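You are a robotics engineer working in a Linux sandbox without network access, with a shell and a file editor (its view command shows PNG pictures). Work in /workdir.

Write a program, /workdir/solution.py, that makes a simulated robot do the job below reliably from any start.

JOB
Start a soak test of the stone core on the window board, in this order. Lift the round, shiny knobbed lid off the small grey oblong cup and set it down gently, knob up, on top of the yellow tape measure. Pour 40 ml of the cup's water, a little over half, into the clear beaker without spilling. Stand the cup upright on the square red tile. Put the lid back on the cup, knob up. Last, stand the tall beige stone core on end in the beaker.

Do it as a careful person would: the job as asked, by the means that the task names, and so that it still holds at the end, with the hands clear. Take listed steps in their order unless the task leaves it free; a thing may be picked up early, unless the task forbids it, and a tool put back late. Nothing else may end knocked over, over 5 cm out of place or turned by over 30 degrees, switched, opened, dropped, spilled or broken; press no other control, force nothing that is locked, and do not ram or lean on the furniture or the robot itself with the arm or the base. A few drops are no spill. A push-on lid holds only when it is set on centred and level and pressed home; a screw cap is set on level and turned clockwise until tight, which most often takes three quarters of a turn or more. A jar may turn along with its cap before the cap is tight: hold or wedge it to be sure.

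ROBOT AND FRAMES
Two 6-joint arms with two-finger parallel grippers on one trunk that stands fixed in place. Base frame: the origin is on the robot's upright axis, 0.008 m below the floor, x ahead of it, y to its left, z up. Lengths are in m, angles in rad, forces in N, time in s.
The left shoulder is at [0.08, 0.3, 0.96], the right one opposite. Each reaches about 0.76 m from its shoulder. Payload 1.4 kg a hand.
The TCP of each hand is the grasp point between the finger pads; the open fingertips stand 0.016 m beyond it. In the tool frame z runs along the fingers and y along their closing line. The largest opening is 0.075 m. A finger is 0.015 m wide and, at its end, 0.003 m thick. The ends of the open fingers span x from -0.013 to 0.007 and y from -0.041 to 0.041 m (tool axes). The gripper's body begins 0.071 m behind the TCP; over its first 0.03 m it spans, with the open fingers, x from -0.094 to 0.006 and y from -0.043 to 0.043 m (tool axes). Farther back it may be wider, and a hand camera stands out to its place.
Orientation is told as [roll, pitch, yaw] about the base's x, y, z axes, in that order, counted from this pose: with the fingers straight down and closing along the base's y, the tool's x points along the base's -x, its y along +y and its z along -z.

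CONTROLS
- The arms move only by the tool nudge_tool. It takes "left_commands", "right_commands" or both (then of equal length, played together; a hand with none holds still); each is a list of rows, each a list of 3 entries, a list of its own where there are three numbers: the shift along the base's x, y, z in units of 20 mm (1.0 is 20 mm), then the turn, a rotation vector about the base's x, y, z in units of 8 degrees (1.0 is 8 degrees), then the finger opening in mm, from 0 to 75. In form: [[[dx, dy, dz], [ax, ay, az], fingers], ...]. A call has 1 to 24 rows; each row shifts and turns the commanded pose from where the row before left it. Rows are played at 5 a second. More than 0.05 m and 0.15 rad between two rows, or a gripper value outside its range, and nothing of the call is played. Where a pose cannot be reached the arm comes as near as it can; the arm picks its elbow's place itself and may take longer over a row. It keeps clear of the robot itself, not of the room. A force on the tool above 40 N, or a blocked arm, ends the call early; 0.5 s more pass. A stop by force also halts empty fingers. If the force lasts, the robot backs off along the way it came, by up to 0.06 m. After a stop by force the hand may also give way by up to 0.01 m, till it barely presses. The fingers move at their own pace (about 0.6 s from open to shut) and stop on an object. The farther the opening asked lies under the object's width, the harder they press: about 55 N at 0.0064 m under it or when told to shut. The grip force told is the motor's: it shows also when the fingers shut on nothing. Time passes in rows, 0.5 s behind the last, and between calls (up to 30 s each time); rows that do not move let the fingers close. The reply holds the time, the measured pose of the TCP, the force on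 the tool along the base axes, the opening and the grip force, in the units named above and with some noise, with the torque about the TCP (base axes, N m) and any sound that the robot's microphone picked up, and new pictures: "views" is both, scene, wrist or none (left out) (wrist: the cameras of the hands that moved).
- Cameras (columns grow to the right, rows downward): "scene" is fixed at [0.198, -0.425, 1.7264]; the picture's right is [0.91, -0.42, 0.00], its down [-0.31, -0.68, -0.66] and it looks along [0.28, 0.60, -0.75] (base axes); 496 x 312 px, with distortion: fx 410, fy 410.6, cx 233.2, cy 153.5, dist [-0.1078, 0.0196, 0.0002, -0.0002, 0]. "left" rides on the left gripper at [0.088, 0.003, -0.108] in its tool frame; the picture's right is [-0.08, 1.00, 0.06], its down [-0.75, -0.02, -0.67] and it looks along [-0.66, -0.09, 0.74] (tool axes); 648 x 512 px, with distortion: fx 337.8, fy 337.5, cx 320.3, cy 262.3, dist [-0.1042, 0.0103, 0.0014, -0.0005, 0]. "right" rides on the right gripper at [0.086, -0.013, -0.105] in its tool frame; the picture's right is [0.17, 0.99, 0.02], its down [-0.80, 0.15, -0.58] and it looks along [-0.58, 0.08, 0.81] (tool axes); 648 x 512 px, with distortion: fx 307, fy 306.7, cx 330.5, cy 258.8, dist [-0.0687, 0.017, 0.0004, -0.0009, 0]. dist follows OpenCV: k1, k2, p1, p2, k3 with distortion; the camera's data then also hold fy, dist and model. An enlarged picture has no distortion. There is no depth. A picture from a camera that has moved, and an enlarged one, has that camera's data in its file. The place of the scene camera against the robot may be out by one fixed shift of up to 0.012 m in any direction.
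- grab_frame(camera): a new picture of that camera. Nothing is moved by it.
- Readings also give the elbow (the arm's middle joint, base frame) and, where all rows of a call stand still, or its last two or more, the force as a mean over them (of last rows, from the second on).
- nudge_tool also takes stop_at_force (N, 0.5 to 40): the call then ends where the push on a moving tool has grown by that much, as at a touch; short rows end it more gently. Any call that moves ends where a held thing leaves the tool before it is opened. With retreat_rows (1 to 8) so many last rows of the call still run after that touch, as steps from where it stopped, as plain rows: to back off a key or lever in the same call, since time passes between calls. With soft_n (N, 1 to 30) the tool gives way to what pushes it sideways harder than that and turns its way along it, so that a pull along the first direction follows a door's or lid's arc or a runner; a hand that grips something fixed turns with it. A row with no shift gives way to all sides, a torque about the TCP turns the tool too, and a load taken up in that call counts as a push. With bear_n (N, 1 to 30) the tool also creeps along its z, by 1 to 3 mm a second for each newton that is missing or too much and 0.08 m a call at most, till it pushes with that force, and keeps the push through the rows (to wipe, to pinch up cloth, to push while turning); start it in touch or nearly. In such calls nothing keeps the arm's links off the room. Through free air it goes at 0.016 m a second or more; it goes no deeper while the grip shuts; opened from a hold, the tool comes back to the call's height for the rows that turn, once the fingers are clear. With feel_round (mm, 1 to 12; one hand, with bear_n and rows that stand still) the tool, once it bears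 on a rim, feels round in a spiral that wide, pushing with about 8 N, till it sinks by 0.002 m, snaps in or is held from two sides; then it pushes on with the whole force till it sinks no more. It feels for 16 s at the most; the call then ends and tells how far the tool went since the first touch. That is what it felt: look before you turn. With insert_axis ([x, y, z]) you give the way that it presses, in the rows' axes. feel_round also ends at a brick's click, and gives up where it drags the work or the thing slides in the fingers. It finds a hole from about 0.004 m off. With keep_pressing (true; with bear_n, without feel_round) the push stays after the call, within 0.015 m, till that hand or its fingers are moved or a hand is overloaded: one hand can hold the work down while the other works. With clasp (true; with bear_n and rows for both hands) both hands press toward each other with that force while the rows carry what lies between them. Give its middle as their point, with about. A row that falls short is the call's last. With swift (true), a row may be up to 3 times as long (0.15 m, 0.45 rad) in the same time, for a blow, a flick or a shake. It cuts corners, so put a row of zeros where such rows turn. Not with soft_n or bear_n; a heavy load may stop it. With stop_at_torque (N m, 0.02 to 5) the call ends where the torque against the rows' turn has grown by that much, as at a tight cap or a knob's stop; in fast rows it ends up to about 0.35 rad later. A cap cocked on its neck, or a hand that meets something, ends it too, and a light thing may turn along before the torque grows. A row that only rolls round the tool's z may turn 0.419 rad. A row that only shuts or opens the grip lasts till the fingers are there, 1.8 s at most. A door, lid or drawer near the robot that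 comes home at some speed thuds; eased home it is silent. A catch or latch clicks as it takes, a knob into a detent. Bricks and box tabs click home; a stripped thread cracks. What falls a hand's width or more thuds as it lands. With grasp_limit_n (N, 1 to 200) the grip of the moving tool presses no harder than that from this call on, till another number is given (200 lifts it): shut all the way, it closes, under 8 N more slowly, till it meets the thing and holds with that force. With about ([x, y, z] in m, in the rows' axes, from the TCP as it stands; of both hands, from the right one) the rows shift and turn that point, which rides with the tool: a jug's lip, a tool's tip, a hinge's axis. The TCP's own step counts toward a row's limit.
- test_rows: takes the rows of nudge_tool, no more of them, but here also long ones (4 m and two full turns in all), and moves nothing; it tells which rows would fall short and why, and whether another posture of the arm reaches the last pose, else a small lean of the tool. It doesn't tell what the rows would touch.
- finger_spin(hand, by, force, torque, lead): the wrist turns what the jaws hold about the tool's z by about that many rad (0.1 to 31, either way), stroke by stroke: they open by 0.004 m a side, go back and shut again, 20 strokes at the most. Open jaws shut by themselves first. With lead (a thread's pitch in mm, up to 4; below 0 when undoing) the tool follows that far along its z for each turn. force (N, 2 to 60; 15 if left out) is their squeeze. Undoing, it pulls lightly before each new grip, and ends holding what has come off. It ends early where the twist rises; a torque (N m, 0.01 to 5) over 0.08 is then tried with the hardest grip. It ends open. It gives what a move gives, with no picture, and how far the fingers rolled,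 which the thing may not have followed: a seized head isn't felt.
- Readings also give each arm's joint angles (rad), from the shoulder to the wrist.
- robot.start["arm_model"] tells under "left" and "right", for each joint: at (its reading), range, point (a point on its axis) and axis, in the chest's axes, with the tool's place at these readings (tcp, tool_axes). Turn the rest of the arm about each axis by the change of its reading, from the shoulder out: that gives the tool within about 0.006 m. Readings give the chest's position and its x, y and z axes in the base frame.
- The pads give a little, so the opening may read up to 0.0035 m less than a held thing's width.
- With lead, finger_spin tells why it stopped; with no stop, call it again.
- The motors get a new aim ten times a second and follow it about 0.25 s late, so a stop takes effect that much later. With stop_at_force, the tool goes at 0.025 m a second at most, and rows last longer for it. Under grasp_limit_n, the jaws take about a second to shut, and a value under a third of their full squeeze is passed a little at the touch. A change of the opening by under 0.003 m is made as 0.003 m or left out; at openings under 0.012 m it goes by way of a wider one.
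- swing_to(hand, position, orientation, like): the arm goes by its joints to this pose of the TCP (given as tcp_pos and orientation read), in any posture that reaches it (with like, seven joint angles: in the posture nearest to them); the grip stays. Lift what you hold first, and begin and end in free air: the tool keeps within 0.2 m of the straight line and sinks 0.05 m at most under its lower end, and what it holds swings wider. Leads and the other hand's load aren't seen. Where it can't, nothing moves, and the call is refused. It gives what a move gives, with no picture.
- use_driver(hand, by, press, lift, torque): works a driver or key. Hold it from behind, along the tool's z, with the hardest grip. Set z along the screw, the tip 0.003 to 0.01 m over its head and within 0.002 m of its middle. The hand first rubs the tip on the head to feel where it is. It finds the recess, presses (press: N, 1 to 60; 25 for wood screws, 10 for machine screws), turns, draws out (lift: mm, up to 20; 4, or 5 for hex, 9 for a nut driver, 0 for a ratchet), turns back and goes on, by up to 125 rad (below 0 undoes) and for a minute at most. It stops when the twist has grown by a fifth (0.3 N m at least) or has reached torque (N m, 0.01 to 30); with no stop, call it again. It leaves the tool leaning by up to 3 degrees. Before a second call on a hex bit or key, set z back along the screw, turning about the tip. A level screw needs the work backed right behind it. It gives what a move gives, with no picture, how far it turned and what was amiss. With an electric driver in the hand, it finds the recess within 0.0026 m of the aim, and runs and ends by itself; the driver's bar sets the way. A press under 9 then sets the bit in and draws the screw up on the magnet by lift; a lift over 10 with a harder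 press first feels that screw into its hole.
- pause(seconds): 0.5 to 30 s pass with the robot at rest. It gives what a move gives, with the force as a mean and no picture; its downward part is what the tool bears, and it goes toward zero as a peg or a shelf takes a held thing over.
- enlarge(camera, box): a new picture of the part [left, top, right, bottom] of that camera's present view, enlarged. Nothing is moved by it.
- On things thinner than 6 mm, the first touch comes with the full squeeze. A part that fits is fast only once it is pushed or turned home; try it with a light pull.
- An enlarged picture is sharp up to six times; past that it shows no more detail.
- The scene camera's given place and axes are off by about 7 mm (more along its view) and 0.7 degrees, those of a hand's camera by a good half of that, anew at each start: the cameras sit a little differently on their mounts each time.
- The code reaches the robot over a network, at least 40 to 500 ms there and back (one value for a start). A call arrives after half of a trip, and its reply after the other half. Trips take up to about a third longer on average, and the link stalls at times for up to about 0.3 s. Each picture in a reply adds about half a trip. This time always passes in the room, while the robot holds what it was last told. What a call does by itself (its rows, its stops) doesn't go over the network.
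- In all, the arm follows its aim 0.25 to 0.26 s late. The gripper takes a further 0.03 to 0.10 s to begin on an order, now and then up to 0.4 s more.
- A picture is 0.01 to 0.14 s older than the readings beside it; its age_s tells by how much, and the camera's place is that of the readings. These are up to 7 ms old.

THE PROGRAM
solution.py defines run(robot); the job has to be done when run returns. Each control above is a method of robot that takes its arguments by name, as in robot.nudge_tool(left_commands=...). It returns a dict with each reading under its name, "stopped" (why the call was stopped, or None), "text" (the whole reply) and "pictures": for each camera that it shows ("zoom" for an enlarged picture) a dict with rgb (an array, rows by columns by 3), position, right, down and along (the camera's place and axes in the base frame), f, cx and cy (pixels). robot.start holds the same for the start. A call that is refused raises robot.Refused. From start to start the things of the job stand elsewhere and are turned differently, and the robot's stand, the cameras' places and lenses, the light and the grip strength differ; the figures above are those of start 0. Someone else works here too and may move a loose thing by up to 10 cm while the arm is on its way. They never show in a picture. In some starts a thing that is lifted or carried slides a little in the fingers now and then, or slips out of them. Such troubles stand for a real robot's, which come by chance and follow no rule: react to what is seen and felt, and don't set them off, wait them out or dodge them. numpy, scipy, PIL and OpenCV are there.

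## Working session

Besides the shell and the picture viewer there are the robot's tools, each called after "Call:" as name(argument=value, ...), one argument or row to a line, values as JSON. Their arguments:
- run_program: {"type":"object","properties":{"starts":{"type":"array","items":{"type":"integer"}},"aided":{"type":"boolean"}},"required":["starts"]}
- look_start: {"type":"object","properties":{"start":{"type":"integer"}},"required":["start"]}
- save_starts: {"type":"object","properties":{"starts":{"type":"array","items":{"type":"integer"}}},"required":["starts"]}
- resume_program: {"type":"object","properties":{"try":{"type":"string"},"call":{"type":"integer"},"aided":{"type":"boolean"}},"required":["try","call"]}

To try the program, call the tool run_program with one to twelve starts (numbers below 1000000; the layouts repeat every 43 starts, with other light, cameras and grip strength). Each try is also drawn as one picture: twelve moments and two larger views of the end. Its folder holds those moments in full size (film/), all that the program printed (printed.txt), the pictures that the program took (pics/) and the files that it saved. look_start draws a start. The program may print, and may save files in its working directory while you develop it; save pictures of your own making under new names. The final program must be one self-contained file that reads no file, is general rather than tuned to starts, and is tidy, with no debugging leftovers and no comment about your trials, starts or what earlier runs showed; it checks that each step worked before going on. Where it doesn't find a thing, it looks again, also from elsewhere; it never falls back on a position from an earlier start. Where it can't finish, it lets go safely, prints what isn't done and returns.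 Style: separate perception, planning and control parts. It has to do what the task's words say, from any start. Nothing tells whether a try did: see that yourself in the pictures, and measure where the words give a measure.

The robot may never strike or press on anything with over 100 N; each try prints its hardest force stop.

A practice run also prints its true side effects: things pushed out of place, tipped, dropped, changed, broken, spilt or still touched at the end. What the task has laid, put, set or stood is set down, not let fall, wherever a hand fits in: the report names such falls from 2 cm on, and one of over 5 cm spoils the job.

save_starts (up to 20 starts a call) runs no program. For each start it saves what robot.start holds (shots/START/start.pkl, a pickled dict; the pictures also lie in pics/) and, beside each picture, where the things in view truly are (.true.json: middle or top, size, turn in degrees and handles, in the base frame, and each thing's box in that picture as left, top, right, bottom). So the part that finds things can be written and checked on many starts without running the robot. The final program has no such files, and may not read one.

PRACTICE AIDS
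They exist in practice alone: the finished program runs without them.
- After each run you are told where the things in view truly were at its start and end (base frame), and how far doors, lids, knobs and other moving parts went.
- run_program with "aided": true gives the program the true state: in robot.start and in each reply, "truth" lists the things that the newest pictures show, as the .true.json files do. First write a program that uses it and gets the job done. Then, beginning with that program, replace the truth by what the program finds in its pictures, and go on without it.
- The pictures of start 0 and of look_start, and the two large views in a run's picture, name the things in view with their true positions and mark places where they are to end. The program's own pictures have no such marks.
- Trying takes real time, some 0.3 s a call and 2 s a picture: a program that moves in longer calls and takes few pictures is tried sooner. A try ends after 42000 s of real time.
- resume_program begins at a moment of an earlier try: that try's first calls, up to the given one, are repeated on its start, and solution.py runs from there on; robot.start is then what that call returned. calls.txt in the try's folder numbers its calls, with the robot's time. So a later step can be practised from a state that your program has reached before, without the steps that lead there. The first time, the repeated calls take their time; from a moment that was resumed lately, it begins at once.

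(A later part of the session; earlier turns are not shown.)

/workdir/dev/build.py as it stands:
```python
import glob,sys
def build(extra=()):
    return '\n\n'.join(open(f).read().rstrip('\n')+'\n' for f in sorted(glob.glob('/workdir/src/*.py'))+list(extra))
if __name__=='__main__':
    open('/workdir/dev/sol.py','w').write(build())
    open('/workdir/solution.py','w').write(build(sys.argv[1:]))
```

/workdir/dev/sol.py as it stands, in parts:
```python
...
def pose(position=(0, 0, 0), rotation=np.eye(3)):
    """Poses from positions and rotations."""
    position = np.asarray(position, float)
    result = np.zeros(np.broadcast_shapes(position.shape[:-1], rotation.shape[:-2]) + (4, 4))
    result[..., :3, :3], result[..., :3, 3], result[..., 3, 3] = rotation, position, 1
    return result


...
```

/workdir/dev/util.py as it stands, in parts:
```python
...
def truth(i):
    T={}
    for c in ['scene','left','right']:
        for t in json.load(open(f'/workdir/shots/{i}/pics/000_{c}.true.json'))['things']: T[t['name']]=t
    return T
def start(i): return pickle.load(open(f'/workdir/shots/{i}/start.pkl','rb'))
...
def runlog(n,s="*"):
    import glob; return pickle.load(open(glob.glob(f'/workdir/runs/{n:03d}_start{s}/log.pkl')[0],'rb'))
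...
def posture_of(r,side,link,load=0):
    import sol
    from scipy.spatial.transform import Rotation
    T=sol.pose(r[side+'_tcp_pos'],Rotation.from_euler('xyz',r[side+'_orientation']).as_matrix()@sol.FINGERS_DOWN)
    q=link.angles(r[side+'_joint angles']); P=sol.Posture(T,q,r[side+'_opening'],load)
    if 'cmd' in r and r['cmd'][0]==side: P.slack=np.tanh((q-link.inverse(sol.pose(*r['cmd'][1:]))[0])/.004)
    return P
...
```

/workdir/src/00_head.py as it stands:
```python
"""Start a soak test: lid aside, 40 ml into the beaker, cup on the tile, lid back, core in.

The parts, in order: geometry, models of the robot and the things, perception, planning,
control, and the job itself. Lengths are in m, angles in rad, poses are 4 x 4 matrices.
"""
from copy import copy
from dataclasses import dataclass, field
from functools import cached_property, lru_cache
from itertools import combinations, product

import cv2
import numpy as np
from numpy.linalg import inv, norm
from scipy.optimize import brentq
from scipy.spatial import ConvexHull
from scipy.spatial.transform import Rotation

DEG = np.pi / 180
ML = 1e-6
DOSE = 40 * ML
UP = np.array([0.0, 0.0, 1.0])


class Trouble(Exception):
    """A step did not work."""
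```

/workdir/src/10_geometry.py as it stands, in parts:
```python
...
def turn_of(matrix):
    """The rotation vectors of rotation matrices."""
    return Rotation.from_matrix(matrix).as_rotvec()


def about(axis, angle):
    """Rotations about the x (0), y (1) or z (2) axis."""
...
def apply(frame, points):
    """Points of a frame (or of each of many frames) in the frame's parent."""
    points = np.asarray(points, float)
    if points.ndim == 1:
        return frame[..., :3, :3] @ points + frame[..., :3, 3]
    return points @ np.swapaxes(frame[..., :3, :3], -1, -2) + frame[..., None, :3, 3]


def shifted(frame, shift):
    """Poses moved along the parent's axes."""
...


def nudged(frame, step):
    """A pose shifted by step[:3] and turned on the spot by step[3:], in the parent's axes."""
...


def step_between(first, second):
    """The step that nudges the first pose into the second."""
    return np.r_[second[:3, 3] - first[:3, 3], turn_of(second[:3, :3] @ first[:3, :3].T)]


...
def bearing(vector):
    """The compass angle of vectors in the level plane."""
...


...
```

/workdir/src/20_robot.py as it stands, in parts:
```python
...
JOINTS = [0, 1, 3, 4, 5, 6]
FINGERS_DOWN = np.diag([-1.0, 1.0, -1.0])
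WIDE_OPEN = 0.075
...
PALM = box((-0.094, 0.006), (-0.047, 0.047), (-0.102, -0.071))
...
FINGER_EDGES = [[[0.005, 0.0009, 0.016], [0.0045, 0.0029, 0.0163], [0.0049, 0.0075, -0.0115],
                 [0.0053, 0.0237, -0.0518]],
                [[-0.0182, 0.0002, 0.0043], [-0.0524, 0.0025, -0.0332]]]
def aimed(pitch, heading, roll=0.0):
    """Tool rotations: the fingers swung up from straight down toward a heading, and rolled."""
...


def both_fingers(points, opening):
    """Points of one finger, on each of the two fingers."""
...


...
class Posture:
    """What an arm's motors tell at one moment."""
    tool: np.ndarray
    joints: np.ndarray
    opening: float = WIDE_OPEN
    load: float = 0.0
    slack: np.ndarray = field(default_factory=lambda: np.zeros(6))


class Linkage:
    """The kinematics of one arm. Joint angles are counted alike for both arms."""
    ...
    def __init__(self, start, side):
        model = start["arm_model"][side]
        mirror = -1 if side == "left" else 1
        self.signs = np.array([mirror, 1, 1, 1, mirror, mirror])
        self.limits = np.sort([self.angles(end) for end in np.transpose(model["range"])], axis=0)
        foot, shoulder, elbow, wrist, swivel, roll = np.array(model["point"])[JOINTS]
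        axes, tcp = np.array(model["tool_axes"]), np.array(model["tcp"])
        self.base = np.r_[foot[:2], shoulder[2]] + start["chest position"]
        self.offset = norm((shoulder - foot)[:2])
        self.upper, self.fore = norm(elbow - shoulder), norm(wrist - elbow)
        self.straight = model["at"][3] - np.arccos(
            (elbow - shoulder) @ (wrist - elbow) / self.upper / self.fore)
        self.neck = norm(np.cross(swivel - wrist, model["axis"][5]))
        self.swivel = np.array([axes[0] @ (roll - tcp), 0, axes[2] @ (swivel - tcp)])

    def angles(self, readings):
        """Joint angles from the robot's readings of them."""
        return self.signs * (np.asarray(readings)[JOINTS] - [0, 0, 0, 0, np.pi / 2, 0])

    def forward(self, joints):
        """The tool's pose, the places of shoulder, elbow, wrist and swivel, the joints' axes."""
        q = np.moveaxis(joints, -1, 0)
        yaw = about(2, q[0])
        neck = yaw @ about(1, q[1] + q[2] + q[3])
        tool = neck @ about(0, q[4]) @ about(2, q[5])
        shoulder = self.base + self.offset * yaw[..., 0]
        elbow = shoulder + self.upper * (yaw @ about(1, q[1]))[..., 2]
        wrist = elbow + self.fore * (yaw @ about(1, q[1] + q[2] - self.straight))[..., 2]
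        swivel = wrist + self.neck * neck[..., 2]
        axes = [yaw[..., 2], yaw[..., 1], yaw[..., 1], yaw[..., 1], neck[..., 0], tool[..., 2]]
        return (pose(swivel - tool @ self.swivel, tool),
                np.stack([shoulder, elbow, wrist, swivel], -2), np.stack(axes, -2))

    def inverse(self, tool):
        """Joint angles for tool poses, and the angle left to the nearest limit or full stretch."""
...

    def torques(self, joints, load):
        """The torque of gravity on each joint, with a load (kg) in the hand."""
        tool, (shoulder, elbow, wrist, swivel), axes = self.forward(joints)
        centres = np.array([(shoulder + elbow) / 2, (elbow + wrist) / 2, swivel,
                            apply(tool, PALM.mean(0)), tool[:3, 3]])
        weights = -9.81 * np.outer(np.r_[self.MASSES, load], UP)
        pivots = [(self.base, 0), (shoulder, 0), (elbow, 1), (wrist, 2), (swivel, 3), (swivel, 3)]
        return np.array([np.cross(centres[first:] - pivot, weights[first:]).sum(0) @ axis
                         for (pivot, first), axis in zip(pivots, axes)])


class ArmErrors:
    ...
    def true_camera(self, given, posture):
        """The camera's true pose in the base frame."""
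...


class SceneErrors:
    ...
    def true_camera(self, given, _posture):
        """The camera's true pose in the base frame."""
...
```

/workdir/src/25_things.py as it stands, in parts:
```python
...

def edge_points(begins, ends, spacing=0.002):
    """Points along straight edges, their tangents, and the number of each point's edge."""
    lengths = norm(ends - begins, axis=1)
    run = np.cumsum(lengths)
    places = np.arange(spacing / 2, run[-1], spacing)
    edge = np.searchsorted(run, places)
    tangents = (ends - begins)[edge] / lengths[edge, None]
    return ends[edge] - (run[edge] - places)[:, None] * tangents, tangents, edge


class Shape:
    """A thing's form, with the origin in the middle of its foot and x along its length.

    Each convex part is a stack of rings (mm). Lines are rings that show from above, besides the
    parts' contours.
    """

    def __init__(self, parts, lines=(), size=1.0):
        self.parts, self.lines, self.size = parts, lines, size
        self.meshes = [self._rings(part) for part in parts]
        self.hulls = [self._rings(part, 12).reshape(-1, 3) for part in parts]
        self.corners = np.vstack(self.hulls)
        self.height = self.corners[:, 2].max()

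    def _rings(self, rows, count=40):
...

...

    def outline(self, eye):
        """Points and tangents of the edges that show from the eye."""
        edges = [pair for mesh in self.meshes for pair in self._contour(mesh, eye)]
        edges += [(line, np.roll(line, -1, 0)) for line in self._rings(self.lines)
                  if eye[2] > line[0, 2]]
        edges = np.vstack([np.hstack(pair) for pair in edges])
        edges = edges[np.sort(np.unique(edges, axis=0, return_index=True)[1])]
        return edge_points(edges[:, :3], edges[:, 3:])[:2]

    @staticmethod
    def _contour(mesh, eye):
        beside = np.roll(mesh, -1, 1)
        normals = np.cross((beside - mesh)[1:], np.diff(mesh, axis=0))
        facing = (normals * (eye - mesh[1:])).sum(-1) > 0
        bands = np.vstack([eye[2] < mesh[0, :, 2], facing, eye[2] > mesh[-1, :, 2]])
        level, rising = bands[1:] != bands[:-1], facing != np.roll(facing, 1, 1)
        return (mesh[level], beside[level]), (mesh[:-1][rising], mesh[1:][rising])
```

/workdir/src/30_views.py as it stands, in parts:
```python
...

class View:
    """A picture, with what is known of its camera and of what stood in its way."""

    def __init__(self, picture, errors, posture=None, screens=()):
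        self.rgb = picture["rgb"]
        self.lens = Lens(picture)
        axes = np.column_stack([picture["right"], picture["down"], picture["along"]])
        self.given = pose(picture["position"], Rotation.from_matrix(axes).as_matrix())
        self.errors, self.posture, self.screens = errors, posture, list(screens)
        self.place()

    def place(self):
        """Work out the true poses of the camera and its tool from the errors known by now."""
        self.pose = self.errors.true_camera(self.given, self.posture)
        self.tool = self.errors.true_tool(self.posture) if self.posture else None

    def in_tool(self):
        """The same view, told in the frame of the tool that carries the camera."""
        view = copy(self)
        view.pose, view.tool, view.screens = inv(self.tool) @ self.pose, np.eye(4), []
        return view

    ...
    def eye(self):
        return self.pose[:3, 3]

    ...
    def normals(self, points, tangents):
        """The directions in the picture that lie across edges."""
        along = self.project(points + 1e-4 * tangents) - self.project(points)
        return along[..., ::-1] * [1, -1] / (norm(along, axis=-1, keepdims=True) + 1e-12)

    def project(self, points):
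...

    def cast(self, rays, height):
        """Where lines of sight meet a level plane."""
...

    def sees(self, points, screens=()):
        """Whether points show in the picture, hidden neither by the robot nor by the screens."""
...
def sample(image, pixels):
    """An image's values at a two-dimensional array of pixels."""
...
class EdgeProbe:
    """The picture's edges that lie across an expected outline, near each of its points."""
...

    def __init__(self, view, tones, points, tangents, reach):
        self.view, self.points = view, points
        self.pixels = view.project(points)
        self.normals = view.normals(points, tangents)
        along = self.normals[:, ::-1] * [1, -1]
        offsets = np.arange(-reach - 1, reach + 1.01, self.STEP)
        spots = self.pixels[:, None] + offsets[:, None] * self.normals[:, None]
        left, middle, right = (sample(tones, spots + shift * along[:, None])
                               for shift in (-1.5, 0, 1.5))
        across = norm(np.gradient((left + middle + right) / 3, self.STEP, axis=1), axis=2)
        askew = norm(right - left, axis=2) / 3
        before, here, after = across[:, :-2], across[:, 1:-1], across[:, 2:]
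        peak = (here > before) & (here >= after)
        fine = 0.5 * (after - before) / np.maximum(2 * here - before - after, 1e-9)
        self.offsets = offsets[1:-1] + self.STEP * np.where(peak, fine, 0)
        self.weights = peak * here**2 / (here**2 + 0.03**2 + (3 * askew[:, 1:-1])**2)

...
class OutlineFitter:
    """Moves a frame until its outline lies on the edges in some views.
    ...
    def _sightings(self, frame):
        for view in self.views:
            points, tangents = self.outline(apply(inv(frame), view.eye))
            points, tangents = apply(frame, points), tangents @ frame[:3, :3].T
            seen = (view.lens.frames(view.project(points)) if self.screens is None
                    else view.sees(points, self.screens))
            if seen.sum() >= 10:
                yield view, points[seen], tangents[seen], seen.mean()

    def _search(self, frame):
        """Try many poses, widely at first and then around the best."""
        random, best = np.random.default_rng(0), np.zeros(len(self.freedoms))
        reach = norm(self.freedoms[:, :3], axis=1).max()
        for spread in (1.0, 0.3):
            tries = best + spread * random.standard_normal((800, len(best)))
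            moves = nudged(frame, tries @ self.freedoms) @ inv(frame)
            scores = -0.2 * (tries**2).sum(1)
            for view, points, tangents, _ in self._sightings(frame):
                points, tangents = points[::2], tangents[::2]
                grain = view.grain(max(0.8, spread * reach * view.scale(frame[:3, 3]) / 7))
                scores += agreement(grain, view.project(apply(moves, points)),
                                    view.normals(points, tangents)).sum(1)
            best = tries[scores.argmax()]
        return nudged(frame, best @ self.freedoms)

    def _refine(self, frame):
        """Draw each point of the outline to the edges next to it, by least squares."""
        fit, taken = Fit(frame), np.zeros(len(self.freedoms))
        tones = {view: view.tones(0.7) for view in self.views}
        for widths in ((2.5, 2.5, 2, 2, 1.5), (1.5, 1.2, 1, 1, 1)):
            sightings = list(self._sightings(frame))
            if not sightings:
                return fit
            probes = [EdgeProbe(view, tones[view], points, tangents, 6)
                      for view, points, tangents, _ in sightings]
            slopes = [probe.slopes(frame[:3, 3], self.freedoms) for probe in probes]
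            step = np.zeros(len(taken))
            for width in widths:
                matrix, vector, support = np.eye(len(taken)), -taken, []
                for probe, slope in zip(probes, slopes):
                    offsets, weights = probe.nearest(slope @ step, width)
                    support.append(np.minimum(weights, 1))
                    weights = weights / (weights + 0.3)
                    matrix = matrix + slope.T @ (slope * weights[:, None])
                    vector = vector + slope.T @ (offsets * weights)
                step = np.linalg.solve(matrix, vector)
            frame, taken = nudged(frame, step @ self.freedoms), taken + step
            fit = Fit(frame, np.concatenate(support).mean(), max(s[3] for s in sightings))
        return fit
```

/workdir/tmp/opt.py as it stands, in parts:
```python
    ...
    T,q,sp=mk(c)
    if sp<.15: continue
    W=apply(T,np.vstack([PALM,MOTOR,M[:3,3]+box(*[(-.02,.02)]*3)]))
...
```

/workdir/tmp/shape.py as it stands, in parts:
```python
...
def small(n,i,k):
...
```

```bash
cd /workdir && sed -i 's/    if sp<.15: continue/    if sp<.15 or q[1]<-.3 or norm((apply(T,L.swivel)-L.base)[:2])<.12 or abs(q[5])>1.3: continue/; s/>.355/>.375/' tmp/opt.py && python3 tmp/opt.py | tail -9; python3 - <<'E'
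import sys; sys.path.insert(0,'/workdir/dev')
from util import *
for i in range(33):
    d=start(i); T=truth(i)
    print(i,np.round(d['left_tcp_pos'],2),np.round(d['left_orientation'],1),np.round(d['right_tcp_pos'],2),np.round(d['right_orientation'],1),[np.round(T[n]['centre'][:2],2).tolist() if n in T else None for n in('gauging cup','stone core','lifted quarry tile')])
E
```

```text
[np.float64(1.1595633573999407), np.float64(1.200066851239746)] [  0   0   0  20 159 209 233   9]
[0.3, 0.3, 1.08, 25.0, -5.0, -10.0] [ 0.05 -0.27  1.67  1.32  0.06 -0.05]
[0.34, 0.18, 1.07, 30.0, -65.0, -60.0] [-0.16  0.02  1.5   1.31  0.43 -0.14]
[0.39, 0.26, 1.17, 40.0, -5.0, -80.0] [ 0.05 -0.17  1.4   1.22  0.09 -1.29]
[0.3, 0.2, 1.07, 30.0, 20.0, -30.0] [-0.48 -0.28  1.74  1.32 -0.38 -1.28]
[0.25, 0.13, 1.14, 35.0, -25.0, -20.0] [-0.75 -0.28  1.47  1.37 -0.18 -0.61]
[0.37, 0.09, 1.08, 40.0, 20.0, 70.0] [-0.88  0.33  1.16  1.37 -0.65  0.09]
[0.3, 0.28, 1.07, 30.0, 40.0, 70.0] [-0.43 -0.17  1.69  1.38 -0.47  0.16]
[0.39, 0.02, 1.07, 30.0, -40.0, 80.0] [-0.83  0.22  1.33  1.07 -0.06  1.29]
0 [0.3  0.3  0.89] [-0.  0. -0.] [ 0.3  -0.25  0.88] [-0.  0. -0.] [[0.44, -0.06], [0.54, -0.15], [0.5, 0.3]]
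1 [0.3  0.3  0.89] [-0.  0.  0.] [ 0.3  -0.3   0.88] [0. 0. 0.] [[0.44, 0.01], [0.56, -0.02], [0.46, 0.48]]
2 [0.31 0.3  1.03] [-0. -0. -0.] [ 0.24 -0.46  1.03] [ 0.  0. -0.] [[0.42, 0.03], [0.53, 0.03], [0.38, 0.41]]
3 [0.29 0.38 0.88] [ 0. -0. -0.] [ 0.29 -0.38  0.88] [ 0. -0.  0.] [[0.55, 0.08], [0.58, -0.03], [0.44, 0.47]]
4 [0.3  0.3  1.03] [-0.  0. -0.] [ 0.24 -0.46  1.03] [-0. -0. -0.] [[0.5, 0.1], [0.43, -0.02], [0.44, 0.47]]
5 [0.31 0.3  1.03] [ 0. -0.  0.] [ 0.31 -0.3   1.03] [-0.  -0.5  0. ] [[0.42, -0.05], [0.55, -0.1], [0.49, 0.39]]
6 [0.39 0.3  0.89] [ 0.  0. -0.] [ 0.4  -0.3   0.88] [-0.  0.  0.] [[0.59, -0.08], [0.7, -0.15], [0.58, 0.36]]
7 [0.31 0.3  0.88] [ 0.  0. -0.] [ 0.29 -0.38  0.88] [-0. -0.  0.] [[0.51, 0.08], [0.55, -0.03], [0.41, 0.41]]
8 [0.31 0.3  1.03] [ 0.  0. -0.] [ 0.23 -0.46  1.03] [ 0.  0. -0.] [[0.52, 0.1], [0.56, -0.04], [0.48, 0.37]]
9 [0.31 0.3  1.03] [-0.  0.  0.] [ 0.39 -0.22  1.04] [ 0.1 -0.5 -0. ] [[0.45, -0.03], [0.53, -0.16], [0.44, 0.38]]
10 [0.31 0.3  0.88] [-0. -0. -0.] [ 0.29 -0.38  0.88] [ 0. -0.  0.] [[0.43, 0.02], [0.55, -0.04], [0.46, 0.41]]
11 [0.4  0.3  0.89] [-0. -0.  0.] [ 0.4  -0.3   0.88] [0. 0. 0.] [[0.56, -0.03], [0.72, -0.1], [0.58, 0.3]]
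12 [0.39 0.3  0.89] [ 0.  0. -0.] [ 0.31 -0.3   0.88] [ 0. -0.  0.] [[0.47, -0.11], [0.66, -0.06], [0.6, 0.27]]
13 [0.31 0.3  1.03] [0. 0. 0.] [ 0.24 -0.46  1.03] [-0.  0. -0.] [[0.54, 0.04], [0.53, -0.04], [0.44, 0.42]]
14 [0.3  0.3  0.89] [0. 0. 0.] [ 0.39 -0.22  0.89] [ 0. -0.  0.] [[0.47, 0.06], [0.57, -0.02], [0.43, 0.36]]
15 [0.31 0.3  0.88] [ 0. -0. -0.] [ 0.3  -0.3   0.88] [-0.  0.  0.] [[0.41, -0.02], [0.55, -0.0], [0.41, 0.38]]
16 [0.31 0.3  0.89] [ 0. -0. -0.] [ 0.31 -0.3   0.88] [ 0. -0.  0.] [[0.48, 0.05], [0.59, 0.1], [0.47, 0.47]]
17 [0.4  0.3  0.89] [0. 0. 0.] [ 0.31 -0.3   0.88] [ 0. -0.  0.] [[0.48, -0.09], [0.63, -0.05], [0.6, 0.33]]
18 [0.31 0.3  0.88] [-0. -0.  0.] [ 0.3  -0.3   0.88] [-0.  0. -0.] [[0.44, 0.11], [0.6, -0.0], [0.48, 0.47]]
19 [0.31 0.3  0.89] [-0. -0.  0.] [ 0.39 -0.22  0.89] [ 0. -0.  0.] [[0.4, -0.04], [0.51, -0.04], [0.46, 0.31]]
20 [0.3  0.3  0.89] [ 0.  0. -0.] [ 0.3  -0.24  0.88] [0. 0. 0.] [[0.39, -0.02], [0.6, 0.0], [0.52, 0.35]]
21 [0.3  0.3  1.03] [-0.  0. -0.] [ 0.24 -0.46  1.03] [ 0. -0. -0.] [[0.46, 0.07], [0.52, -0.03], [0.43, 0.45]]
22 [0.3  0.3  0.89] [ 0.  0. -0.] [ 0.39 -0.22  0.89] [-0. -0.  0.] [[0.43, -0.07], [0.57, -0.14], [0.45, 0.34]]
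23 [0.4  0.3  0.89] [-0. -0. -0.] [ 0.31 -0.3   0.88] [ 0. -0. -0.] [[0.54, -0.01], [0.66, -0.05], [0.61, 0.45]]
24 [0.31 0.3  0.88] [ 0. -0. -0.] [ 0.29 -0.38  0.88] [-0.  0.  0.] [[0.44, 0.02], [0.61, 0.02], [0.48, 0.43]]
25 [0.29 0.38 0.88] [-0. -0. -0.] [ 0.3  -0.24  0.88] [ 0. -0.  0.] [[0.41, 0.06], [0.55, -0.03], [0.43, 0.39]]
26 [0.31 0.3  1.03] [-0. -0. -0.] [ 0.24 -0.46  1.03] [-0. -0. -0.] [[0.51, 0.05], [0.52, -0.05], [0.44, 0.43]]
27 [0.31 0.3  1.03] [ 0. -0. -0.] [ 0.39 -0.22  1.03] [ 0.1 -0.5 -0. ] [[0.47, 0.02], [0.5, -0.15], [0.46, 0.4]]
28 [0.31 0.3  0.89] [0. 0. 0.] [ 0.4  -0.3   0.88] [-0. -0.  0.] [[0.58, 0.0], [0.7, -0.03], [0.53, 0.42]]
29 [0.4  0.3  0.89] [-0.  0. -0.] [ 0.4  -0.3   0.88] [-0. -0. -0.] [[0.62, -0.09], [0.71, -0.02], [0.65, 0.34]]
30 [0.3  0.24 0.88] [-0. -0.  0.] [ 0.31 -0.3   0.88] [0. 0. 0.] [[0.42, 0.11], [0.58, 0.04], [0.42, 0.38]]
31 [0.31 0.3  0.89] [-0. -0. -0.] [ 0.3  -0.24  0.88] [ 0. -0. -0.] [[0.47, -0.06], [0.42, -0.17], [0.49, 0.32]]
32 [0.4  0.3  0.89] [-0. -0. -0.] [ 0.38 -0.22  0.89] [-0.  0.  0.] [[0.54, 0.01], [0.54, -0.14], [0.53, 0.37]]
```

```bash
cd /workdir && cat > tmp/fr.py <<'E'
import sys; sys.path.insert(0,'/workdir/dev')
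from util import *; from sol import *
np.set_printoptions(precision=0,suppress=True,linewidth=220)
for s in(6,11,29):
    log=runlog(7,s); L=Linkage(log[0],'left'); R=[r for r in log if 'cmd' in r and r['cmd'][0]=='left']
    q=np.array([L.inverse(posture_of(r,'left',L).tool)[0] for r in R]); c=np.array([L.inverse(pose(*r['cmd'][1:]))[0] for r in R]); lead=(c-q)*1000; dq=np.diff(q,axis=0,prepend=q[:1])*1000
    tq=np.array([L.torques(x,0) for x in q]); n=slice(2,24)
    for j in range(6):
        A=np.c_[np.sign(dq[n,j]),np.ones(22),np.sign(dq[n,j])*abs(tq[n,j])*(j in(1,2))]; x=np.linalg.lstsq(A,lead[n,j],rcond=None)[0]; print(s,j,'lag %.1f bias %.1f perNm %.1f rms %.1f'%(*x,(A@x-lead[n,j]).std()),(lead*np.sign(dq))[n,j] if s==6 else '')
    for k,j in enumerate([1,2,3,0,5]): print('  j',j,'lead',lead[23+10*k:34+10*k,j],'dq',dq[24+10*k:34+10*k,j])
E
python3 tmp/fr.py
```

```text
6 0 lag 4.7 bias 0.3 perNm 0.0 rms 4.8 [ 3.  4.  2.  2.  5.  6. 23.  5. 10.  1.  1.  1.  5.  3.  6.  2.  3.  6. -1.  5.  4.  8.]
6 1 lag -25.9 bias -10.4 perNm 4.6 rms 7.1 [  3.   7.  16.  -5.  18.  22. -13.  -2.   7.  15.  15.   1.  18.  15.   4.  23.  19.   9.  14.  -1.  17.  14.]
6 2 lag -13.9 bias 1.9 perNm 4.0 rms 13.9 [  3.   1.   3. -22.  17.  24.  20. -16.  11.  16.  -4.  -5.  12.  12. -15.  32.  17.   8.  18. -17.  17.  13.]
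6 3 lag 2.9 bias -0.3 perNm 0.0 rms 8.0 [  5.   5.   1.  -9.  18.  -3.  21.  10.   5.   2.   4.   8.   6.   4.  14. -12.  -6.   4.  -1.  -3.   1.  -6.]
6 4 lag 7.1 bias 0.6 perNm 0.0 rms 5.7 [ 6.  4.  4.  3.  9.  6. 26.  7. 11. 12.  9. -1.  7. 10.  3.  3.  6. 13.  5.  7. -3. 12.]
6 5 lag 5.4 bias -0.8 perNm 0.0 rms 4.1 [  8.   5.   6.   7.   4.   8. -10.   4.   6.   1.   3.   5.   8.   7.   4.   7.   9.   6.   2.   7.   9.  12.]
  j 1 lead [ 14.   6.  14.  11.  11.   2.  -8. -17. -15. -20. -19.] dq [ 17.   2.  13.  10.  -1.   0.  -2. -12.  -5. -11.]
  j 2 lead [-0.  9.  3. 10.  3. -2. -7.  0. -3. -8. -8.] dq [  1.  16.   3.  16.  -5.  -5. -18.  -6.  -6. -10.]
  j 3 lead [ 1.  0.  4.  4. 15. -0. -5.  0. -7. -7. -4.] dq [ 10.   7.   9.  -1.   5.  -5. -16.  -2. -10. -13.]
  j 0 lead [ 5. -1. -1.  1. -1.  5.  5.  7.  6.  7.  8.] dq [ -4. -11. -11.  -8.   3.  10.   9.  10.   9.  10.]
  j 5 lead [ 1. -2. -2.  3. -3.  7.  2.  6.  4.  5. 12.] dq [ -6. -10. -15.  -4.  -1.  15.   6.  12.   9.   3.]
11 0 lag 4.5 bias -0.9 perNm 0.0 rms 1.9 
11 1 lag 4.5 bias -2.7 perNm 0.4 rms 15.2 
11 2 lag -22.4 bias 2.1 perNm 4.8 rms 26.6 
11 3 lag 1.9 bias -1.3 perNm 0.0 rms 16.3 
11 4 lag 5.6 bias 1.3 perNm 0.0 rms 3.6 
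11 5 lag 6.2 bias 0.4 perNm 0.0 rms 2.2 
  j 1 lead [ 10.   8.   9.  15.  10.  -1. -10. -17. -21. -15. -11.] dq [ 11.   9.   4.  16.   0.  -0.  -4.  -5. -16. -14.]
  j 2 lead [ -1.   5.  -5.   4.  -2.  -4.   1.  -9.  -4. -14. -11.] dq [  4.  20.   1.  15.  -7. -15.   1. -16.  -0. -13.]
  j 3 lead [ -2.   5.   2.  10.  11.  -2.  -1.   2.  -7.  -9. -11.] dq [  4.  12.   3.   9.   3. -10. -13.  -2.  -8.  -8.]
  j 0 lead [ 2. -3. -3. -1. -3.  1.  4.  4.  3.  3.  4.] dq [ -4. -10. -12.  -8.   5.   7.  10.  11.  10.   9.]
  j 5 lead [ 2.  3. -5. -7. -2.  5.  6.  9. -0.  5.  4.] dq [-11.  -2.  -8. -15.   3.   8.   7.  19.   5.  11.]
29 0 lag 3.3 bias -0.3 perNm 0.0 rms 2.1 
29 1 lag 9.6 bias 2.2 perNm 0.1 rms 4.7 
29 2 lag -8.9 bias -1.3 perNm 3.0 rms 9.0 
29 3 lag 6.3 bias -1.8 perNm 0.0 rms 7.7 
29 4 lag 7.7 bias 0.8 perNm 0.0 rms 3.1 
29 5 lag 4.2 bias 0.2 perNm 0.0 rms 3.2 
  j 1 lead [  9.  10.  14.   7.  15.   5.  -5. -12. -12. -18. -13.] dq [  9.   6.  17.   3.  -0.   0.  -3. -11.  -4. -14.]
  j 2 lead [ -0.  -4.   2.   2.   2.  -0.  -7.  -8. -11.  -4. -11.] dq [ 13.   4.   9.  10.  -7.  -3. -10.  -7. -17.  -3.]
  j 3 lead [ -2.   4.   5.  10.  -1. -11.  -6.  -4.   4.  -1. -11.] dq [  4.   9.   5.  21.   0. -16. -12. -18.  -5.   0.]
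  j 0 lead [ 4. -2. -3. -1. -3.  2.  2.  3.  3.  3.  2.] dq [ -4.  -9. -12.  -8.   5.   9.  10.   9.  10.  11.]
  j 5 lead [-2. -5. -8. -3. -9. -1.  6.  3.  3.  3.  3.] dq [ -8.  -6. -15.  -4.   2.   3.  13.  10.  11.   9.]
```

```bash
cd /workdir && python3 - <<'E'
p='src/20_robot.py'; s=open(p).read()
a=s.index('        mirror = -1 if side'); b=s.index('        foot, shoulder, elbow')
s=s[:a]+'''        mirror = -1 if side == "left" else 1
        ranges = np.array(model["range"])[JOINTS].T - [0, 0, 0, 0, np.pi / 2, 0]
        self.limits = np.sort(ranges * [mirror, 1, 1, 1, mirror, mirror], axis=0)
'''+s[b:]
a=s.index('    def angles('); b=s.index('    def forward(')
s=s[:a]+s[b:]
a=s.index('    def torques(')
s=s[:a]+'''    def torques(self, joints, load, masses=MASSES):
        """The torque of gravity on each joint, from the links' masses and a load (kg)."""
        tool, places, axes = self.forward(joints)
        shoulder, elbow, wrist, swivel = np.moveaxis(places, -2, 0)
        centres = np.stack([(shoulder + elbow) / 2, (elbow + wrist) / 2, swivel,
                            apply(tool, PALM.mean(0)), tool[..., :3, 3]], -2)
        pivots = np.array([0, 0, 1, 2, 3, 3])
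        borne = 9.81 * np.r_[masses, load] * (np.arange(5) >= pivots[:, None])
        levers = borne @ centres - borne.sum(1)[:, None] * places[..., pivots, :]
        return (np.cross(levers, -UP) * axes).sum(-1)


class ArmErrors:
    """How an arm and its camera truly stand against their readings.

    The values: six joint offsets, the give of the arm's and of the wrist's joints under
    torque, and the step that corrects the camera's place in the tool frame.
    """

    SPREAD = np.array([0.012, 0.008, 0.008, 0.05, 0.05, 0.05, 0.0002, 0.002]
                      + [0.0004] * 3 + [0.005] * 3)
    DRIFT = np.array([0.0004] * 3 + [0.001] * 3 + [0] * 8)
    BACKLASH = np.array([0.0028, 0, 0, 0, 0, 0.0015])

    def __init__(self, linkage):
        self.linkage = linkage
        self.values = np.r_[np.zeros(6), 0.0008, 0.005, np.zeros(6)]
        self.covariance = np.diag(self.SPREAD**2)

    def offsets(self, joints, load, way):
        """The true joint angles less their readings."""
        give = np.repeat(self.values[6:8], 3) * self.linkage.torques(joints, load)
        return self.values[:6] + give - self.BACKLASH * way

    def true_tool(self, posture):
        """Where the tool truly is."""
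        offsets = self.offsets(posture.joints, posture.load, posture.way)
        return self.linkage.forward(posture.joints + offsets)[0]

    def correct(self, camera, posture):
        """The true poses of the hand's camera and of the tool."""
        tool = self.true_tool(posture)
        return tool @ nudged(np.eye(4), self.values[8:]) @ inv(posture.tool) @ camera, tool


class SceneErrors:
    """How the fixed camera truly stands against its data."""

    DRIFT = np.zeros(6)

    def __init__(self):
        self.values, self.covariance = np.zeros(6), np.eye(6) * 0.012**2

    def correct(self, camera, _posture):
        """The camera's true pose; it has no tool."""
        return nudged(camera, self.values), None
'''
s=s.replace('''    """What an arm's motors tell at one moment."""''','''    """What an arm's motors tell at one moment, its load (kg), and the way each joint last went."""''').replace("    slack: np","    way: np")
open(p,'w').write(s)
p='src/30_views.py'; s=open(p).read()
s=s.replace('''        self.pose = self.errors.true_camera(self.given, self.posture)
        self.tool = self.errors.true_tool(self.posture) if self.posture else None
''','''        self.pose, self.tool = self.errors.correct(self.given, self.posture)
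''')
s=s.replace('''    def in_tool(self):
        """The same view, told in the frame of the tool that carries the camera."""
        view = copy(self)
        view.pose, view.tool, view.screens = inv(self.tool) @ self.pose, np.eye(4), []
''','''    def carried_to(self, tool):
        """A hand camera's view, as if its tool had this pose."""
        view = copy(self)
        view.pose, view.tool, view.screens = tool @ inv(self.tool) @ self.pose, tool, []
''')
open(p,'w').write(s)
p='dev/util.py'; s=open(p).read()
s=s.replace("q=link.angles(r[side+'_joint angles']);","q=link.inverse(T)[0];").replace("P.slack=np.tanh((q","P.way=-np.tanh((q")
open(p,'w').write(s)
E
cat > src/35_board.py <<'E'
# ======================================================================================
# Perception: the board's pattern as the measure for cameras and arms
# ======================================================================================

class Chart:
    """A raster of a level plane in front of the robot: columns along x, rows along y."""

    CORNER, EXTENT = np.array([0.22, -0.45]), np.array([0.64, 1.12])

    def __init__(self, step):
        self.step = step
        self.size = tuple(np.round(self.EXTENT / step).astype(int).tolist())

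    def places(self, cells, height):
        """The points at (column, row) pairs."""
        return np.insert(self.CORNER + (cells + 0.5) * self.step, 2, height, axis=-1)

    def draw(self, view, image, height, screens=()):
        """An image of a view as it looks from above on a plane, and where the plane shows."""
        coarse = Chart(0.008)
        points = coarse.places(np.dstack(np.meshgrid(*map(np.arange, coarse.size))), height)
        steep = view.eye[2] - height > 0.2 * norm(points - view.eye, axis=-1)
        seen = np.float32(steep & view.sees(points, screens))
        pixels = cv2.resize(np.float32(view.project(points)), self.size)
        return sample(image, pixels), cv2.resize(seen, self.size) > 0.999


FINE = Chart(0.001)


class Pattern:
    """The fine pattern of the board from above, and where it is known."""

    HALF = 10

    def __init__(self, image, known):
        self.image, self.known = image, known

    @classmethod
    def of(cls, view, height, screens=()):
        tones, seen = FINE.draw(view, view.tones(0.5), height, screens)
        fine = cv2.GaussianBlur(tones, (0, 0), 1) - cv2.GaussianBlur(tones, (0, 0), 4)
        return cls(np.uint8(np.clip(128 + 400 * fine, 0, 255)), seen)

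    def match(self, other, reach):
        """Cells of this pattern, and the cells at most reach away where the other shows them."""
        size = 2 * self.HALF + 1
        shared = cv2.erode(np.uint8(self.known & other.known), np.ones((size, size)), borderValue=0)
        stride = max(10, int(np.sqrt(shared.sum() / 400)))
        padded = cv2.copyMakeBorder(other.image, *[reach] * 4, cv2.BORDER_REPLICATE)
        pairs = []
        for y, x in np.argwhere(shared[::stride, ::stride]) * stride - self.HALF:
            peak = self._peak(cv2.matchTemplate(
                padded[y:y + size + 2 * reach, x:x + size + 2 * reach],
                self.image[y:y + size, x:x + size], cv2.TM_CCOEFF_NORMED))
            if peak is not None:
                pairs.append([[x, y], peak + [x, y] - reach])
        pairs = np.reshape(pairs, (-1, 2, 2)) + self.HALF
        if len(pairs) >= 15:
            agree = cv2.findHomography(pairs[:, 0], pairs[:, 1], cv2.RANSAC, 1.2)[1]
            pairs = pairs[agree.ravel() > 0]
        return (pairs[:, 0], pairs[:, 1]) if len(pairs) >= 15 else None

    @staticmethod
    def _peak(scores):
        _, best, _, (x, y) = cv2.minMaxLoc(scores)
        if best < 0.65 or min(x, y) == 0 or max(x, y) == len(scores) - 1:
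            return None
        (a, b, c), (d, e, f), (g, h, i) = scores[y - 1:y + 2, x - 1:x + 2].tolist()
        skew = (c + g - a - i) / 4
        curvature = np.array([[2 * e - d - f, skew], [skew, 2 * e - b - h]])
        least, most = np.linalg.eigvalsh(curvature)
        if least < max(0.01, 0.08 * most):
            return None
        return [x, y] + np.linalg.solve(curvature, [(f - d) / 2, (h - b) / 2])

    def agrees(self, other):
        """Where both patterns show the same."""
        first, second = (np.float32(pattern.image) - 128 for pattern in (self, other))
        both, one, two = (cv2.blur(cv2.transform(a * b, np.ones((1, 3))), (17, 17))
                          for a, b in ((first, second), (first, first), (second, second)))
        return self.known & other.known & (both > 0.35 * (one + two) + 20)


def estimate(values, covariance, misfit, rounds):
    """Update values and their covariance so that the misfits (rows of two) become small."""
    root, taken = np.linalg.cholesky(covariance), np.zeros(len(values))
    for _ in range(rounds):
        now = values + root @ taken
        errors = misfit(now)
        slopes = np.array([(misfit(now + 1e-3 * step) - errors).ravel() / 1e-3 for step in root.T])
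        sizes = norm(errors, axis=1)
        weighted = slopes * np.repeat(1 / (1 + (sizes / np.median(sizes) / 3)**2), 2)
        matrix = np.eye(len(values)) + weighted @ slopes.T
        taken = taken - np.linalg.solve(matrix, taken + weighted @ errors.ravel())
    return values + root @ taken, root @ inv(matrix) @ root.T


def calibrate_mount(views):
    """Find how a hand's camera sits, from the fingers that all its views show alike."""
    view = views[0].carried_to(np.eye(4))
    view.rgb = sum(np.float32(each.rgb) for each in views) / len(views)
    chains = [chain for edges in FINGER_EDGES for chain in both_fingers(edges, view.posture.opening)]
    outline = edge_points([(chain[:-1], chain[1:], 0) for chain in chains], 0.0015)
    fit = OutlineFitter(lambda eye: outline, [view], np.eye(6) * 0.004, None).fit(np.eye(4))
    if fit.support < 0.4:
        raise Trouble("the hand's camera doesn't show its fingers")
    mount = inv(fit.pose) @ nudged(np.eye(4), view.errors.values[8:])
    view.errors.values[8:] = step_between(np.eye(4), mount)


class Board:
    """The board's height, pattern and extent, from views of one hand, whose errors come with it."""

    def __init__(self, views, height):
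        self.height = height
        errors = views[0].errors
        prior = np.r_[errors.values, height], np.diag(np.r_[errors.SPREAD, 0.04]**2)
        self._adopt(views, prior[0])
        for reach, apart in ((36, 2), (6, len(views))):
            links = self._links(views, reach, apart)
            if len(links) < 4:
                raise Trouble("the window board isn't in sight")
            values, covariance = estimate(*prior, partial(self._misfit, views, links), 5)
            self._adopt(views, values)
            errors.covariance = covariance[:-1, :-1]
        self.pattern = self._mosaic(views)

    def _adopt(self, views, values):
        views[0].errors.values, self.height = values[:-1], values[-1]
        for view in views:
            view.place()

    def _links(self, views, reach, apart):
        """Pairs of views, with the first one's rays to spots and the second one's pixels of them."""
        patterns, links = [Pattern.of(view, self.height) for view in views], []
        for i, j in combinations(range(len(views)), 2):
            cells = patterns[i].match(patterns[j], reach) if j - i <= apart else None
            if cells:
                first, second = (view.project(FINE.places(spots, self.height))
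                                 for view, spots in zip((views[i], views[j]), cells))
                links.append((views[i], views[i].lens.rays(first), views[j], second))
        return links

    def _misfit(self, views, links, values):
        self._adopt(views, values)
        return np.vstack([second.project(first.cast(rays, self.height)) - pixels
                          for first, rays, second, pixels in links]) / 3

    def _mosaic(self, views):
        """Blend the views where they agree: there the board lies bare."""
        patterns = [Pattern.of(view, self.height) for view in views]
        votes = np.zeros((len(views), *FINE.size[::-1]), np.uint8)
        for i, j in combinations(range(len(views)), 2):
            votes[[i, j]] += patterns[i].agrees(patterns[j])
        total = votes.sum(0, dtype=np.float32)
        image = sum(np.float32(pattern.image) * count[..., None]
                    for pattern, count in zip(patterns, votes))
        return Pattern(np.uint8((image + 0.128) / (total[..., None] + 0.001)), total >= 2)

    def align(self, view, reach=8, screens=()):
        """Correct the errors of a view's camera by the part of the board that it shows."""
        cells = self.pattern.match(Pattern.of(view, self.height, screens), reach)
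        if cells is None:
            return False
        spots, seeming = (FINE.places(each, self.height) for each in cells)
        pixels, errors = view.project(seeming), view.errors

        def misfit(values):
            errors.values = values
            view.place()
            return (view.project(spots) - pixels) / 2

        errors.values, errors.covariance = estimate(
            errors.values, errors.covariance + np.diag(errors.DRIFT**2), misfit, 3)
        view.place()
        return True
E
python3 - <<'E'
p='/workdir/src/25_things.py'; s=open(p).read()
a=s.index('def edge_points'); b=s.index('class Shape')
s=s[:a]+'''def edge_points(edges, spacing):
    """Points, tangents and shades along groups of straight edges, each (begins, ends, shade).

    The shade is 1 if an edge is lighter on its right, -1 if on its left, 0 if that isn't known.
    """
    begins, ends = (np.vstack([group[k] for group in edges]) for k in (0, 1))
    shades = np.concatenate([np.full(len(group[0]), group[2]) for group in edges])
    lengths = norm(ends - begins, axis=1)
    run = np.cumsum(lengths)
    places = np.arange(spacing / 2, run[-1], spacing)
    edge = np.searchsorted(run, places)
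    tangents = (ends - begins)[edge] / lengths[edge, None]
    return ends[edge] - (run[edge] - places)[:, None] * tangents, tangents, shades[edge]


'''+s[b:]
a=s.index('    def outline'); b=s.index('    @staticmethod')
s=s[:a]+'''    def outline(self, eye):
        """Points, tangents and shades of the edges that show from the eye."""
        edges = [(*pair, 0) for mesh in self.meshes for pair in self._contour(mesh, eye)]
        edges += [(line, np.roll(line, -1, 0), shade)
                  for line, shade in zip(self._rings(self.lines), self.lines.values())
                  if eye[2] > line[0, 2]]
        return edge_points(edges, 0.0025)

'''+s[b:]
s=s.replace("parts, lines=(), size","parts, lines, size").replace('''Lines are rings that show from above, besides the
    parts' contours.''','''Lines are rings that show from above besides the
    parts' contours, each with its shade: 1 if it is lighter outside.''')
open(p,'w').write(s)
p='/workdir/src/30_views.py'; s=open(p).read()
s=s.replace("def __init__(self, view, tones, points, tangents, reach):\n","def __init__(self, view, tones, outline, reach):\n        points, tangents, shades = outline\n")
s=s.replace('''        across = norm(np.gradient((left + middle + right) / 3, self.STEP, axis=1), axis=2)
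''','''        change = np.gradient((left + middle + right) / 3, self.STEP, axis=1)
        across = norm(change, axis=2) * (change.sum(2) * shades[:, None] <= 0)
''')
s=s.replace('''            points, tangents = self.outline(apply(inv(frame), view.eye))''','''            points, tangents, shades = self.outline(apply(inv(frame), view.eye))''')
s=s.replace("yield view, points[seen], tangents[seen], seen.mean()","yield view, (points[seen], tangents[seen], shades[seen]), seen.mean()")
s=s.replace("for view, points, tangents, _ in self._sightings(frame):","for view, (points, tangents, _), _ in self._sightings(frame):")
s=s.replace('''[EdgeProbe(view, tones[view], points, tangents, 6)
                      for view, points, tangents, _ in sightings]''','''[EdgeProbe(view, tones[view], outline, 6) for view, outline, _ in sightings]''').replace("max(s[3] for s in sightings)","max(s[2] for s in sightings)")
s=s.replace('"""The directions in the picture that lie across edges."""','"""The directions in the picture that lie across edges, to their left."""')
open(p,'w').write(s)
p='/workdir/src/00_head.py'; s=open(p).read()
s=s.replace("cached_property, lru_cache","cached_property, lru_cache, partial"); open(p,'w').write(s)
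E
cat > src/70_arm.py <<'E'
# ======================================================================================
# Control: one arm
# ======================================================================================

BRISK, STEADY, SLOW, GENTLE = 0.16, 0.1, 0.05, 0.02
ROW_TIME = 0.2


class Stopped(Trouble):
    """The robot ended a move early."""


class Arm:
    """Moves a hand to true poses, in spite of its soft joints and their friction."""

    LAG = np.array([0.004, 0.013, 0.005, 0.006, 0.007, 0.005])
    SOFTNESS = np.array([0, 0.004, 0.004, 0.01, 0.01, 0.01])
    LEVERS = np.array([0.2, 0.2, 0.2, 0.15, 0.15, 0.15])

    def __init__(self, robot, side):
        self.robot, self.side = robot, side
        self.linkage = Linkage(robot.start, side)
        self.errors = ArmErrors(self.linkage)
        self.opening, self.load = WIDE_OPEN, 0.0
        self.way, self.trim = np.zeros(6), np.zeros(6)
        self._read(robot.start)
        self.command = self.aim = self.posture.tool

    @property
    def tool(self):
        """The tool's true pose."""
        return self.errors.true_tool(self.posture)

    def _read(self, reply):
        rotation = Rotation.from_euler("xyz", reply[self.side + "_orientation"]).as_matrix()
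        tool = pose(reply[self.side + "_tcp_pos"], rotation @ FINGERS_DOWN)
        self.posture = Posture(tool, self.linkage.inverse(tool)[0], reply[self.side + "_opening"],
                               self.load, self.way)

    def look(self):
        """A new view from the hand's camera."""
        reply = self.robot.grab_frame(camera=self.side)
        self._read(reply)
        return View(reply["pictures"][self.side], self.errors, self.posture)

    def follow(self, path, speed, **options):
        """Move along true tool poses, setting off and arriving softly."""
        joints = self.linkage.inverse(path)[0]
        steps = step_between(path[:-1], path[1:])
        effort = np.max([norm(steps[:, :3], axis=1), 0.25 * norm(steps[:, 3:], axis=1),
                         (self.LEVERS * abs(np.diff(joints, axis=0))).max(1)], axis=0)
        run = np.r_[0, np.cumsum(effort + 1e-9)]
        rows = np.arange(int(np.ceil(run[-1] / speed / ROW_TIME)) + 3)
        pace = np.minimum(np.minimum(rows + 1, len(rows) - rows - 0.5), 3.5)
        marks = run[-1] * np.cumsum(pace) / pace.sum()
        self.play(np.column_stack([np.interp(marks, run, each) for each in joints.T]), **options)

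    def play(self, joints, **options):
        """Go through true joint angles, one set to a row."""
        commands, last = [], self.linkage.inverse(self.aim)[0]
        for angles in joints:
            self.way, last = np.clip(self.way + (angles - last) / 0.002, -1, 1), angles
            sag = self.SOFTNESS * self.linkage.torques(angles, self.load, np.zeros(4))
            commands.append(angles - self.errors.offsets(angles, self.load, self.way)
                            + self.LAG * self.way - sag + self.trim)
        self.aim = self.linkage.forward(last)[0]
        self._send(self.linkage.forward(np.array(commands))[0], options)

    def _send(self, commands, options):
        steps = step_between(np.r_[[self.command], commands[:-1]], commands)
        rows = []
        for step in steps:
            parts = 1 + int(max(norm(step[:3]) / 0.049, norm(step[3:]) / 0.147))
            rows += parts * [[(step[:3] / parts / 0.02).tolist(),
                              (step[3:] / parts / (8 * DEG)).tolist(), 1000 * self.opening]]
        self.command = commands[-1]
        for first in range(0, len(rows), 24):
            reply = self.robot.nudge_tool(
                **{self.side + "_commands": rows[first:first + 24]}, **options)
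            self._read(reply)
            if reply["stopped"]:
                self.command, self.aim, self.trim = self.posture.tool, self.tool, np.zeros(6)
                raise Stopped(f"the {self.side} arm stopped: {reply['stopped']}")
E
python3 - <<'E'
p='/workdir/src/10_geometry.py'; s=open(p).read()
s=s.replace('''    """The step that nudges the first pose into the second."""
    return np.r_[second[:3, 3] - first[:3, 3], turn_of(second[:3, :3] @ first[:3, :3].T)]
''','''    """The steps that nudge the first poses into the second ones."""
    rotation = second[..., :3, :3] @ np.swapaxes(first[..., :3, :3], -1, -2)
    return np.concatenate([(second - first)[..., :3, 3], turn_of(rotation)], -1)


def line(*stations, count=12):
    """Poses along straight lines through the stations."""
    shares = np.linspace(0, 1, count)[:, None]
    return np.vstack([nudged(first, shares * step_between(first, second))
                      for first, second in zip(stations, stations[1:])])


def arc(first, second, centre, count=24):
    """Poses from the first to the second that swing round an upright axis through the centre."""
    swings = np.linspace(*(bearing(end[:3, 3] - centre) for end in (first, second)), count)
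    frames = pose(centre, about(2, swings))
    return frames @ line(inv(frames[0]) @ first, inv(frames[-1]) @ second, count=count)
''')
open(p,'w').write(s)
E
cat > dev/ex6.py <<'E'
import pickle
SURVEY = [(0.30, 0.30, 1.08, 25, -5, -10), (0.34, 0.18, 1.07, 30, -65, -60),
          (0.39, 0.26, 1.17, 40, -5, -80), (0.30, 0.20, 1.07, 30, 20, -30),
          (0.25, 0.13, 1.14, 35, -25, -20), (0.37, 0.09, 1.08, 40, 20, 70),
          (0.30, 0.28, 1.07, 30, 40, 70), (0.38, 0.04, 1.08, 30, -40, 80)]
def run(robot):
    np.set_printoptions(precision=0,suppress=True,linewidth=200)
    L,R=Arm(robot,'left'),Arm(robot,'right'); out=dict(views=[])
    try:
        t=R.aim; back=pose([.23,t[1,3],t[2,3]],FINGERS_DOWN)
        R.follow(line(t,back,pose([.2,-.46,1.0],aimed(0,-.6))),BRISK)
        t=L.aim; L.follow(line(t,shifted(t,[-.01,0,1.04-t[2,3]])),BRISK); E=[]
        for c in SURVEY:
            P=arc(L.aim,pose(c[:3],aimed(*np.array(c[3:])*DEG)),L.linkage.base)
            L.follow(P,BRISK); v=L.look(); out['views'].append(v)
            E.append((L.linkage.inverse(L.tool)[0]-L.linkage.inverse(L.aim)[0])*1000*L.way)
        print(np.mean(E,0),np.std(E,0))
        r=robot.grab_frame(camera='scene'); out['scene']=r['pictures']['scene']; print(r['time_s'])
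    finally:
        out['views']=[(dict(rgb=v.rgb,lens=v.lens.__dict__,given=v.given),v.posture.__dict__) for v in out['views']]
        pickle.dump(out,open('survey.pkl','wb'))
E
python3 dev/build.py dev/ex6.py; python3 - <<'E'
import sys; sys.path[:0]=['/workdir/dev','/workdir']
from util import *; from solution import *
print(runlog(6)[1].keys())
for i in (0,2,5,6,9,14,3):
    d=start(i); L=Linkage(d,'left'); R=Linkage(d,'right'); t=posture_of(d,'right',R).tool
    print(R.inverse(line(t,pose([.23,t[1,3],t[2,3]],FINGERS_DOWN),pose([.2,-.46,1.0],aimed(0,-.6))))[1].min().round(2),end=' ')
    t=posture_of(d,'left',L).tool; t=shifted(t,[-.01,0,1.04-t[2,3]])
    for c in SURVEY:
        P=arc(t,pose(c[:3],aimed(*np.array(c[3:])*DEG)),L.base); t=P[-1]; print(L.inverse(P)[1].min().round(2),end=' ')
    print()
E
```

```text
dict_keys(['stopped', 'text', '5.60 times; it has an f, cx and cy of its own', 'truth', 'pictures'])
0.14 -0.02 0.22 0.23 0.22 0.17 0.14 0.15 0.15 
-0.0 -0.02 0.22 0.23 0.22 0.17 0.14 0.16 0.16 
-0.02 -0.01 0.22 0.23 0.22 0.17 0.14 0.15 0.15 
0.14 -0.13 0.22 0.23 0.22 0.16 0.14 0.15 0.15 
-0.02 -0.02 0.22 0.23 0.22 0.17 0.14 0.15 0.15 
0.14 -0.03 0.22 0.23 0.22 0.17 0.14 0.15 0.15 
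0.14 -0.02 0.22 0.23 0.22 0.17 0.14 0.16 0.16 
```

```bash
cd /workdir && python3 - <<'E'
p='src/70_arm.py'; s=open(p).read()
a=s.index('    def _read('); b=s.index('    def follow')
s=s[:a]+'''    def _read(self, reply):
        rotation = Rotation.from_euler("xyz", reply[self.side + "_orientation"]).as_matrix()
        self._note(pose(reply[self.side + "_tcp_pos"], rotation @ FINGERS_DOWN),
                   reply[self.side + "_opening"])

    def _note(self, tool, opening):
        self.posture = Posture(tool, self.linkage.inverse(tool)[0], opening, self.load, self.way)

    def look(self):
        """A new view from the hand's camera."""
        picture = self.robot.grab_frame(camera=self.side)["pictures"][self.side]
        self._note(camera_pose(picture) @ inv(self.mount), self.posture.opening)
        return View(picture, self.errors, self.posture)

'''+s[b:]
s=s.replace('''        self.command = self.aim = self.posture.tool
''','''        self.command = self.aim = self.posture.tool
        self.mount = inv(self.posture.tool) @ camera_pose(robot.start["pictures"][side])
''')
open(p,'w').write(s)
p='src/30_views.py'; s=open(p).read()
s=s.replace('''        axes = np.column_stack([picture["right"], picture["down"], picture["along"]])
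        self.given = pose(picture["position"], Rotation.from_matrix(axes).as_matrix())
''','''        self.given = camera_pose(picture)
''').replace('''class View:''','''def camera_pose(picture):
    """The camera's pose as a picture's data give it."""
    axes = np.column_stack([picture["right"], picture["down"], picture["along"]])
    return pose(picture["position"], Rotation.from_matrix(axes).as_matrix())


class View:''')
open(p,'w').write(s)
p='dev/ex6.py'; s=open(p).read()
s=s.replace("back=pose([.23,t[1,3],t[2,3]],FINGERS_DOWN)","back=pose([.24,t[1,3],t[2,3]],aimed(.2,0))").replace("aimed(0,-.6)","aimed(.2,-.8)").replace("shifted(t,[-.01,0,1.04-t[2,3]])","pose([.29,t[1,3],1.04],aimed(.3,0))")
s=s.replace("L.follow(P,BRISK); v=L.look();","L.follow(P,BRISK); a=L.tool; v=L.look(); print(int(1e4*norm(step_between(a,L.tool)[:3])),end=' ');")
open(p,'w').write(s)
E
python3 dev/build.py dev/ex6.py
```

```text
(no output)
```

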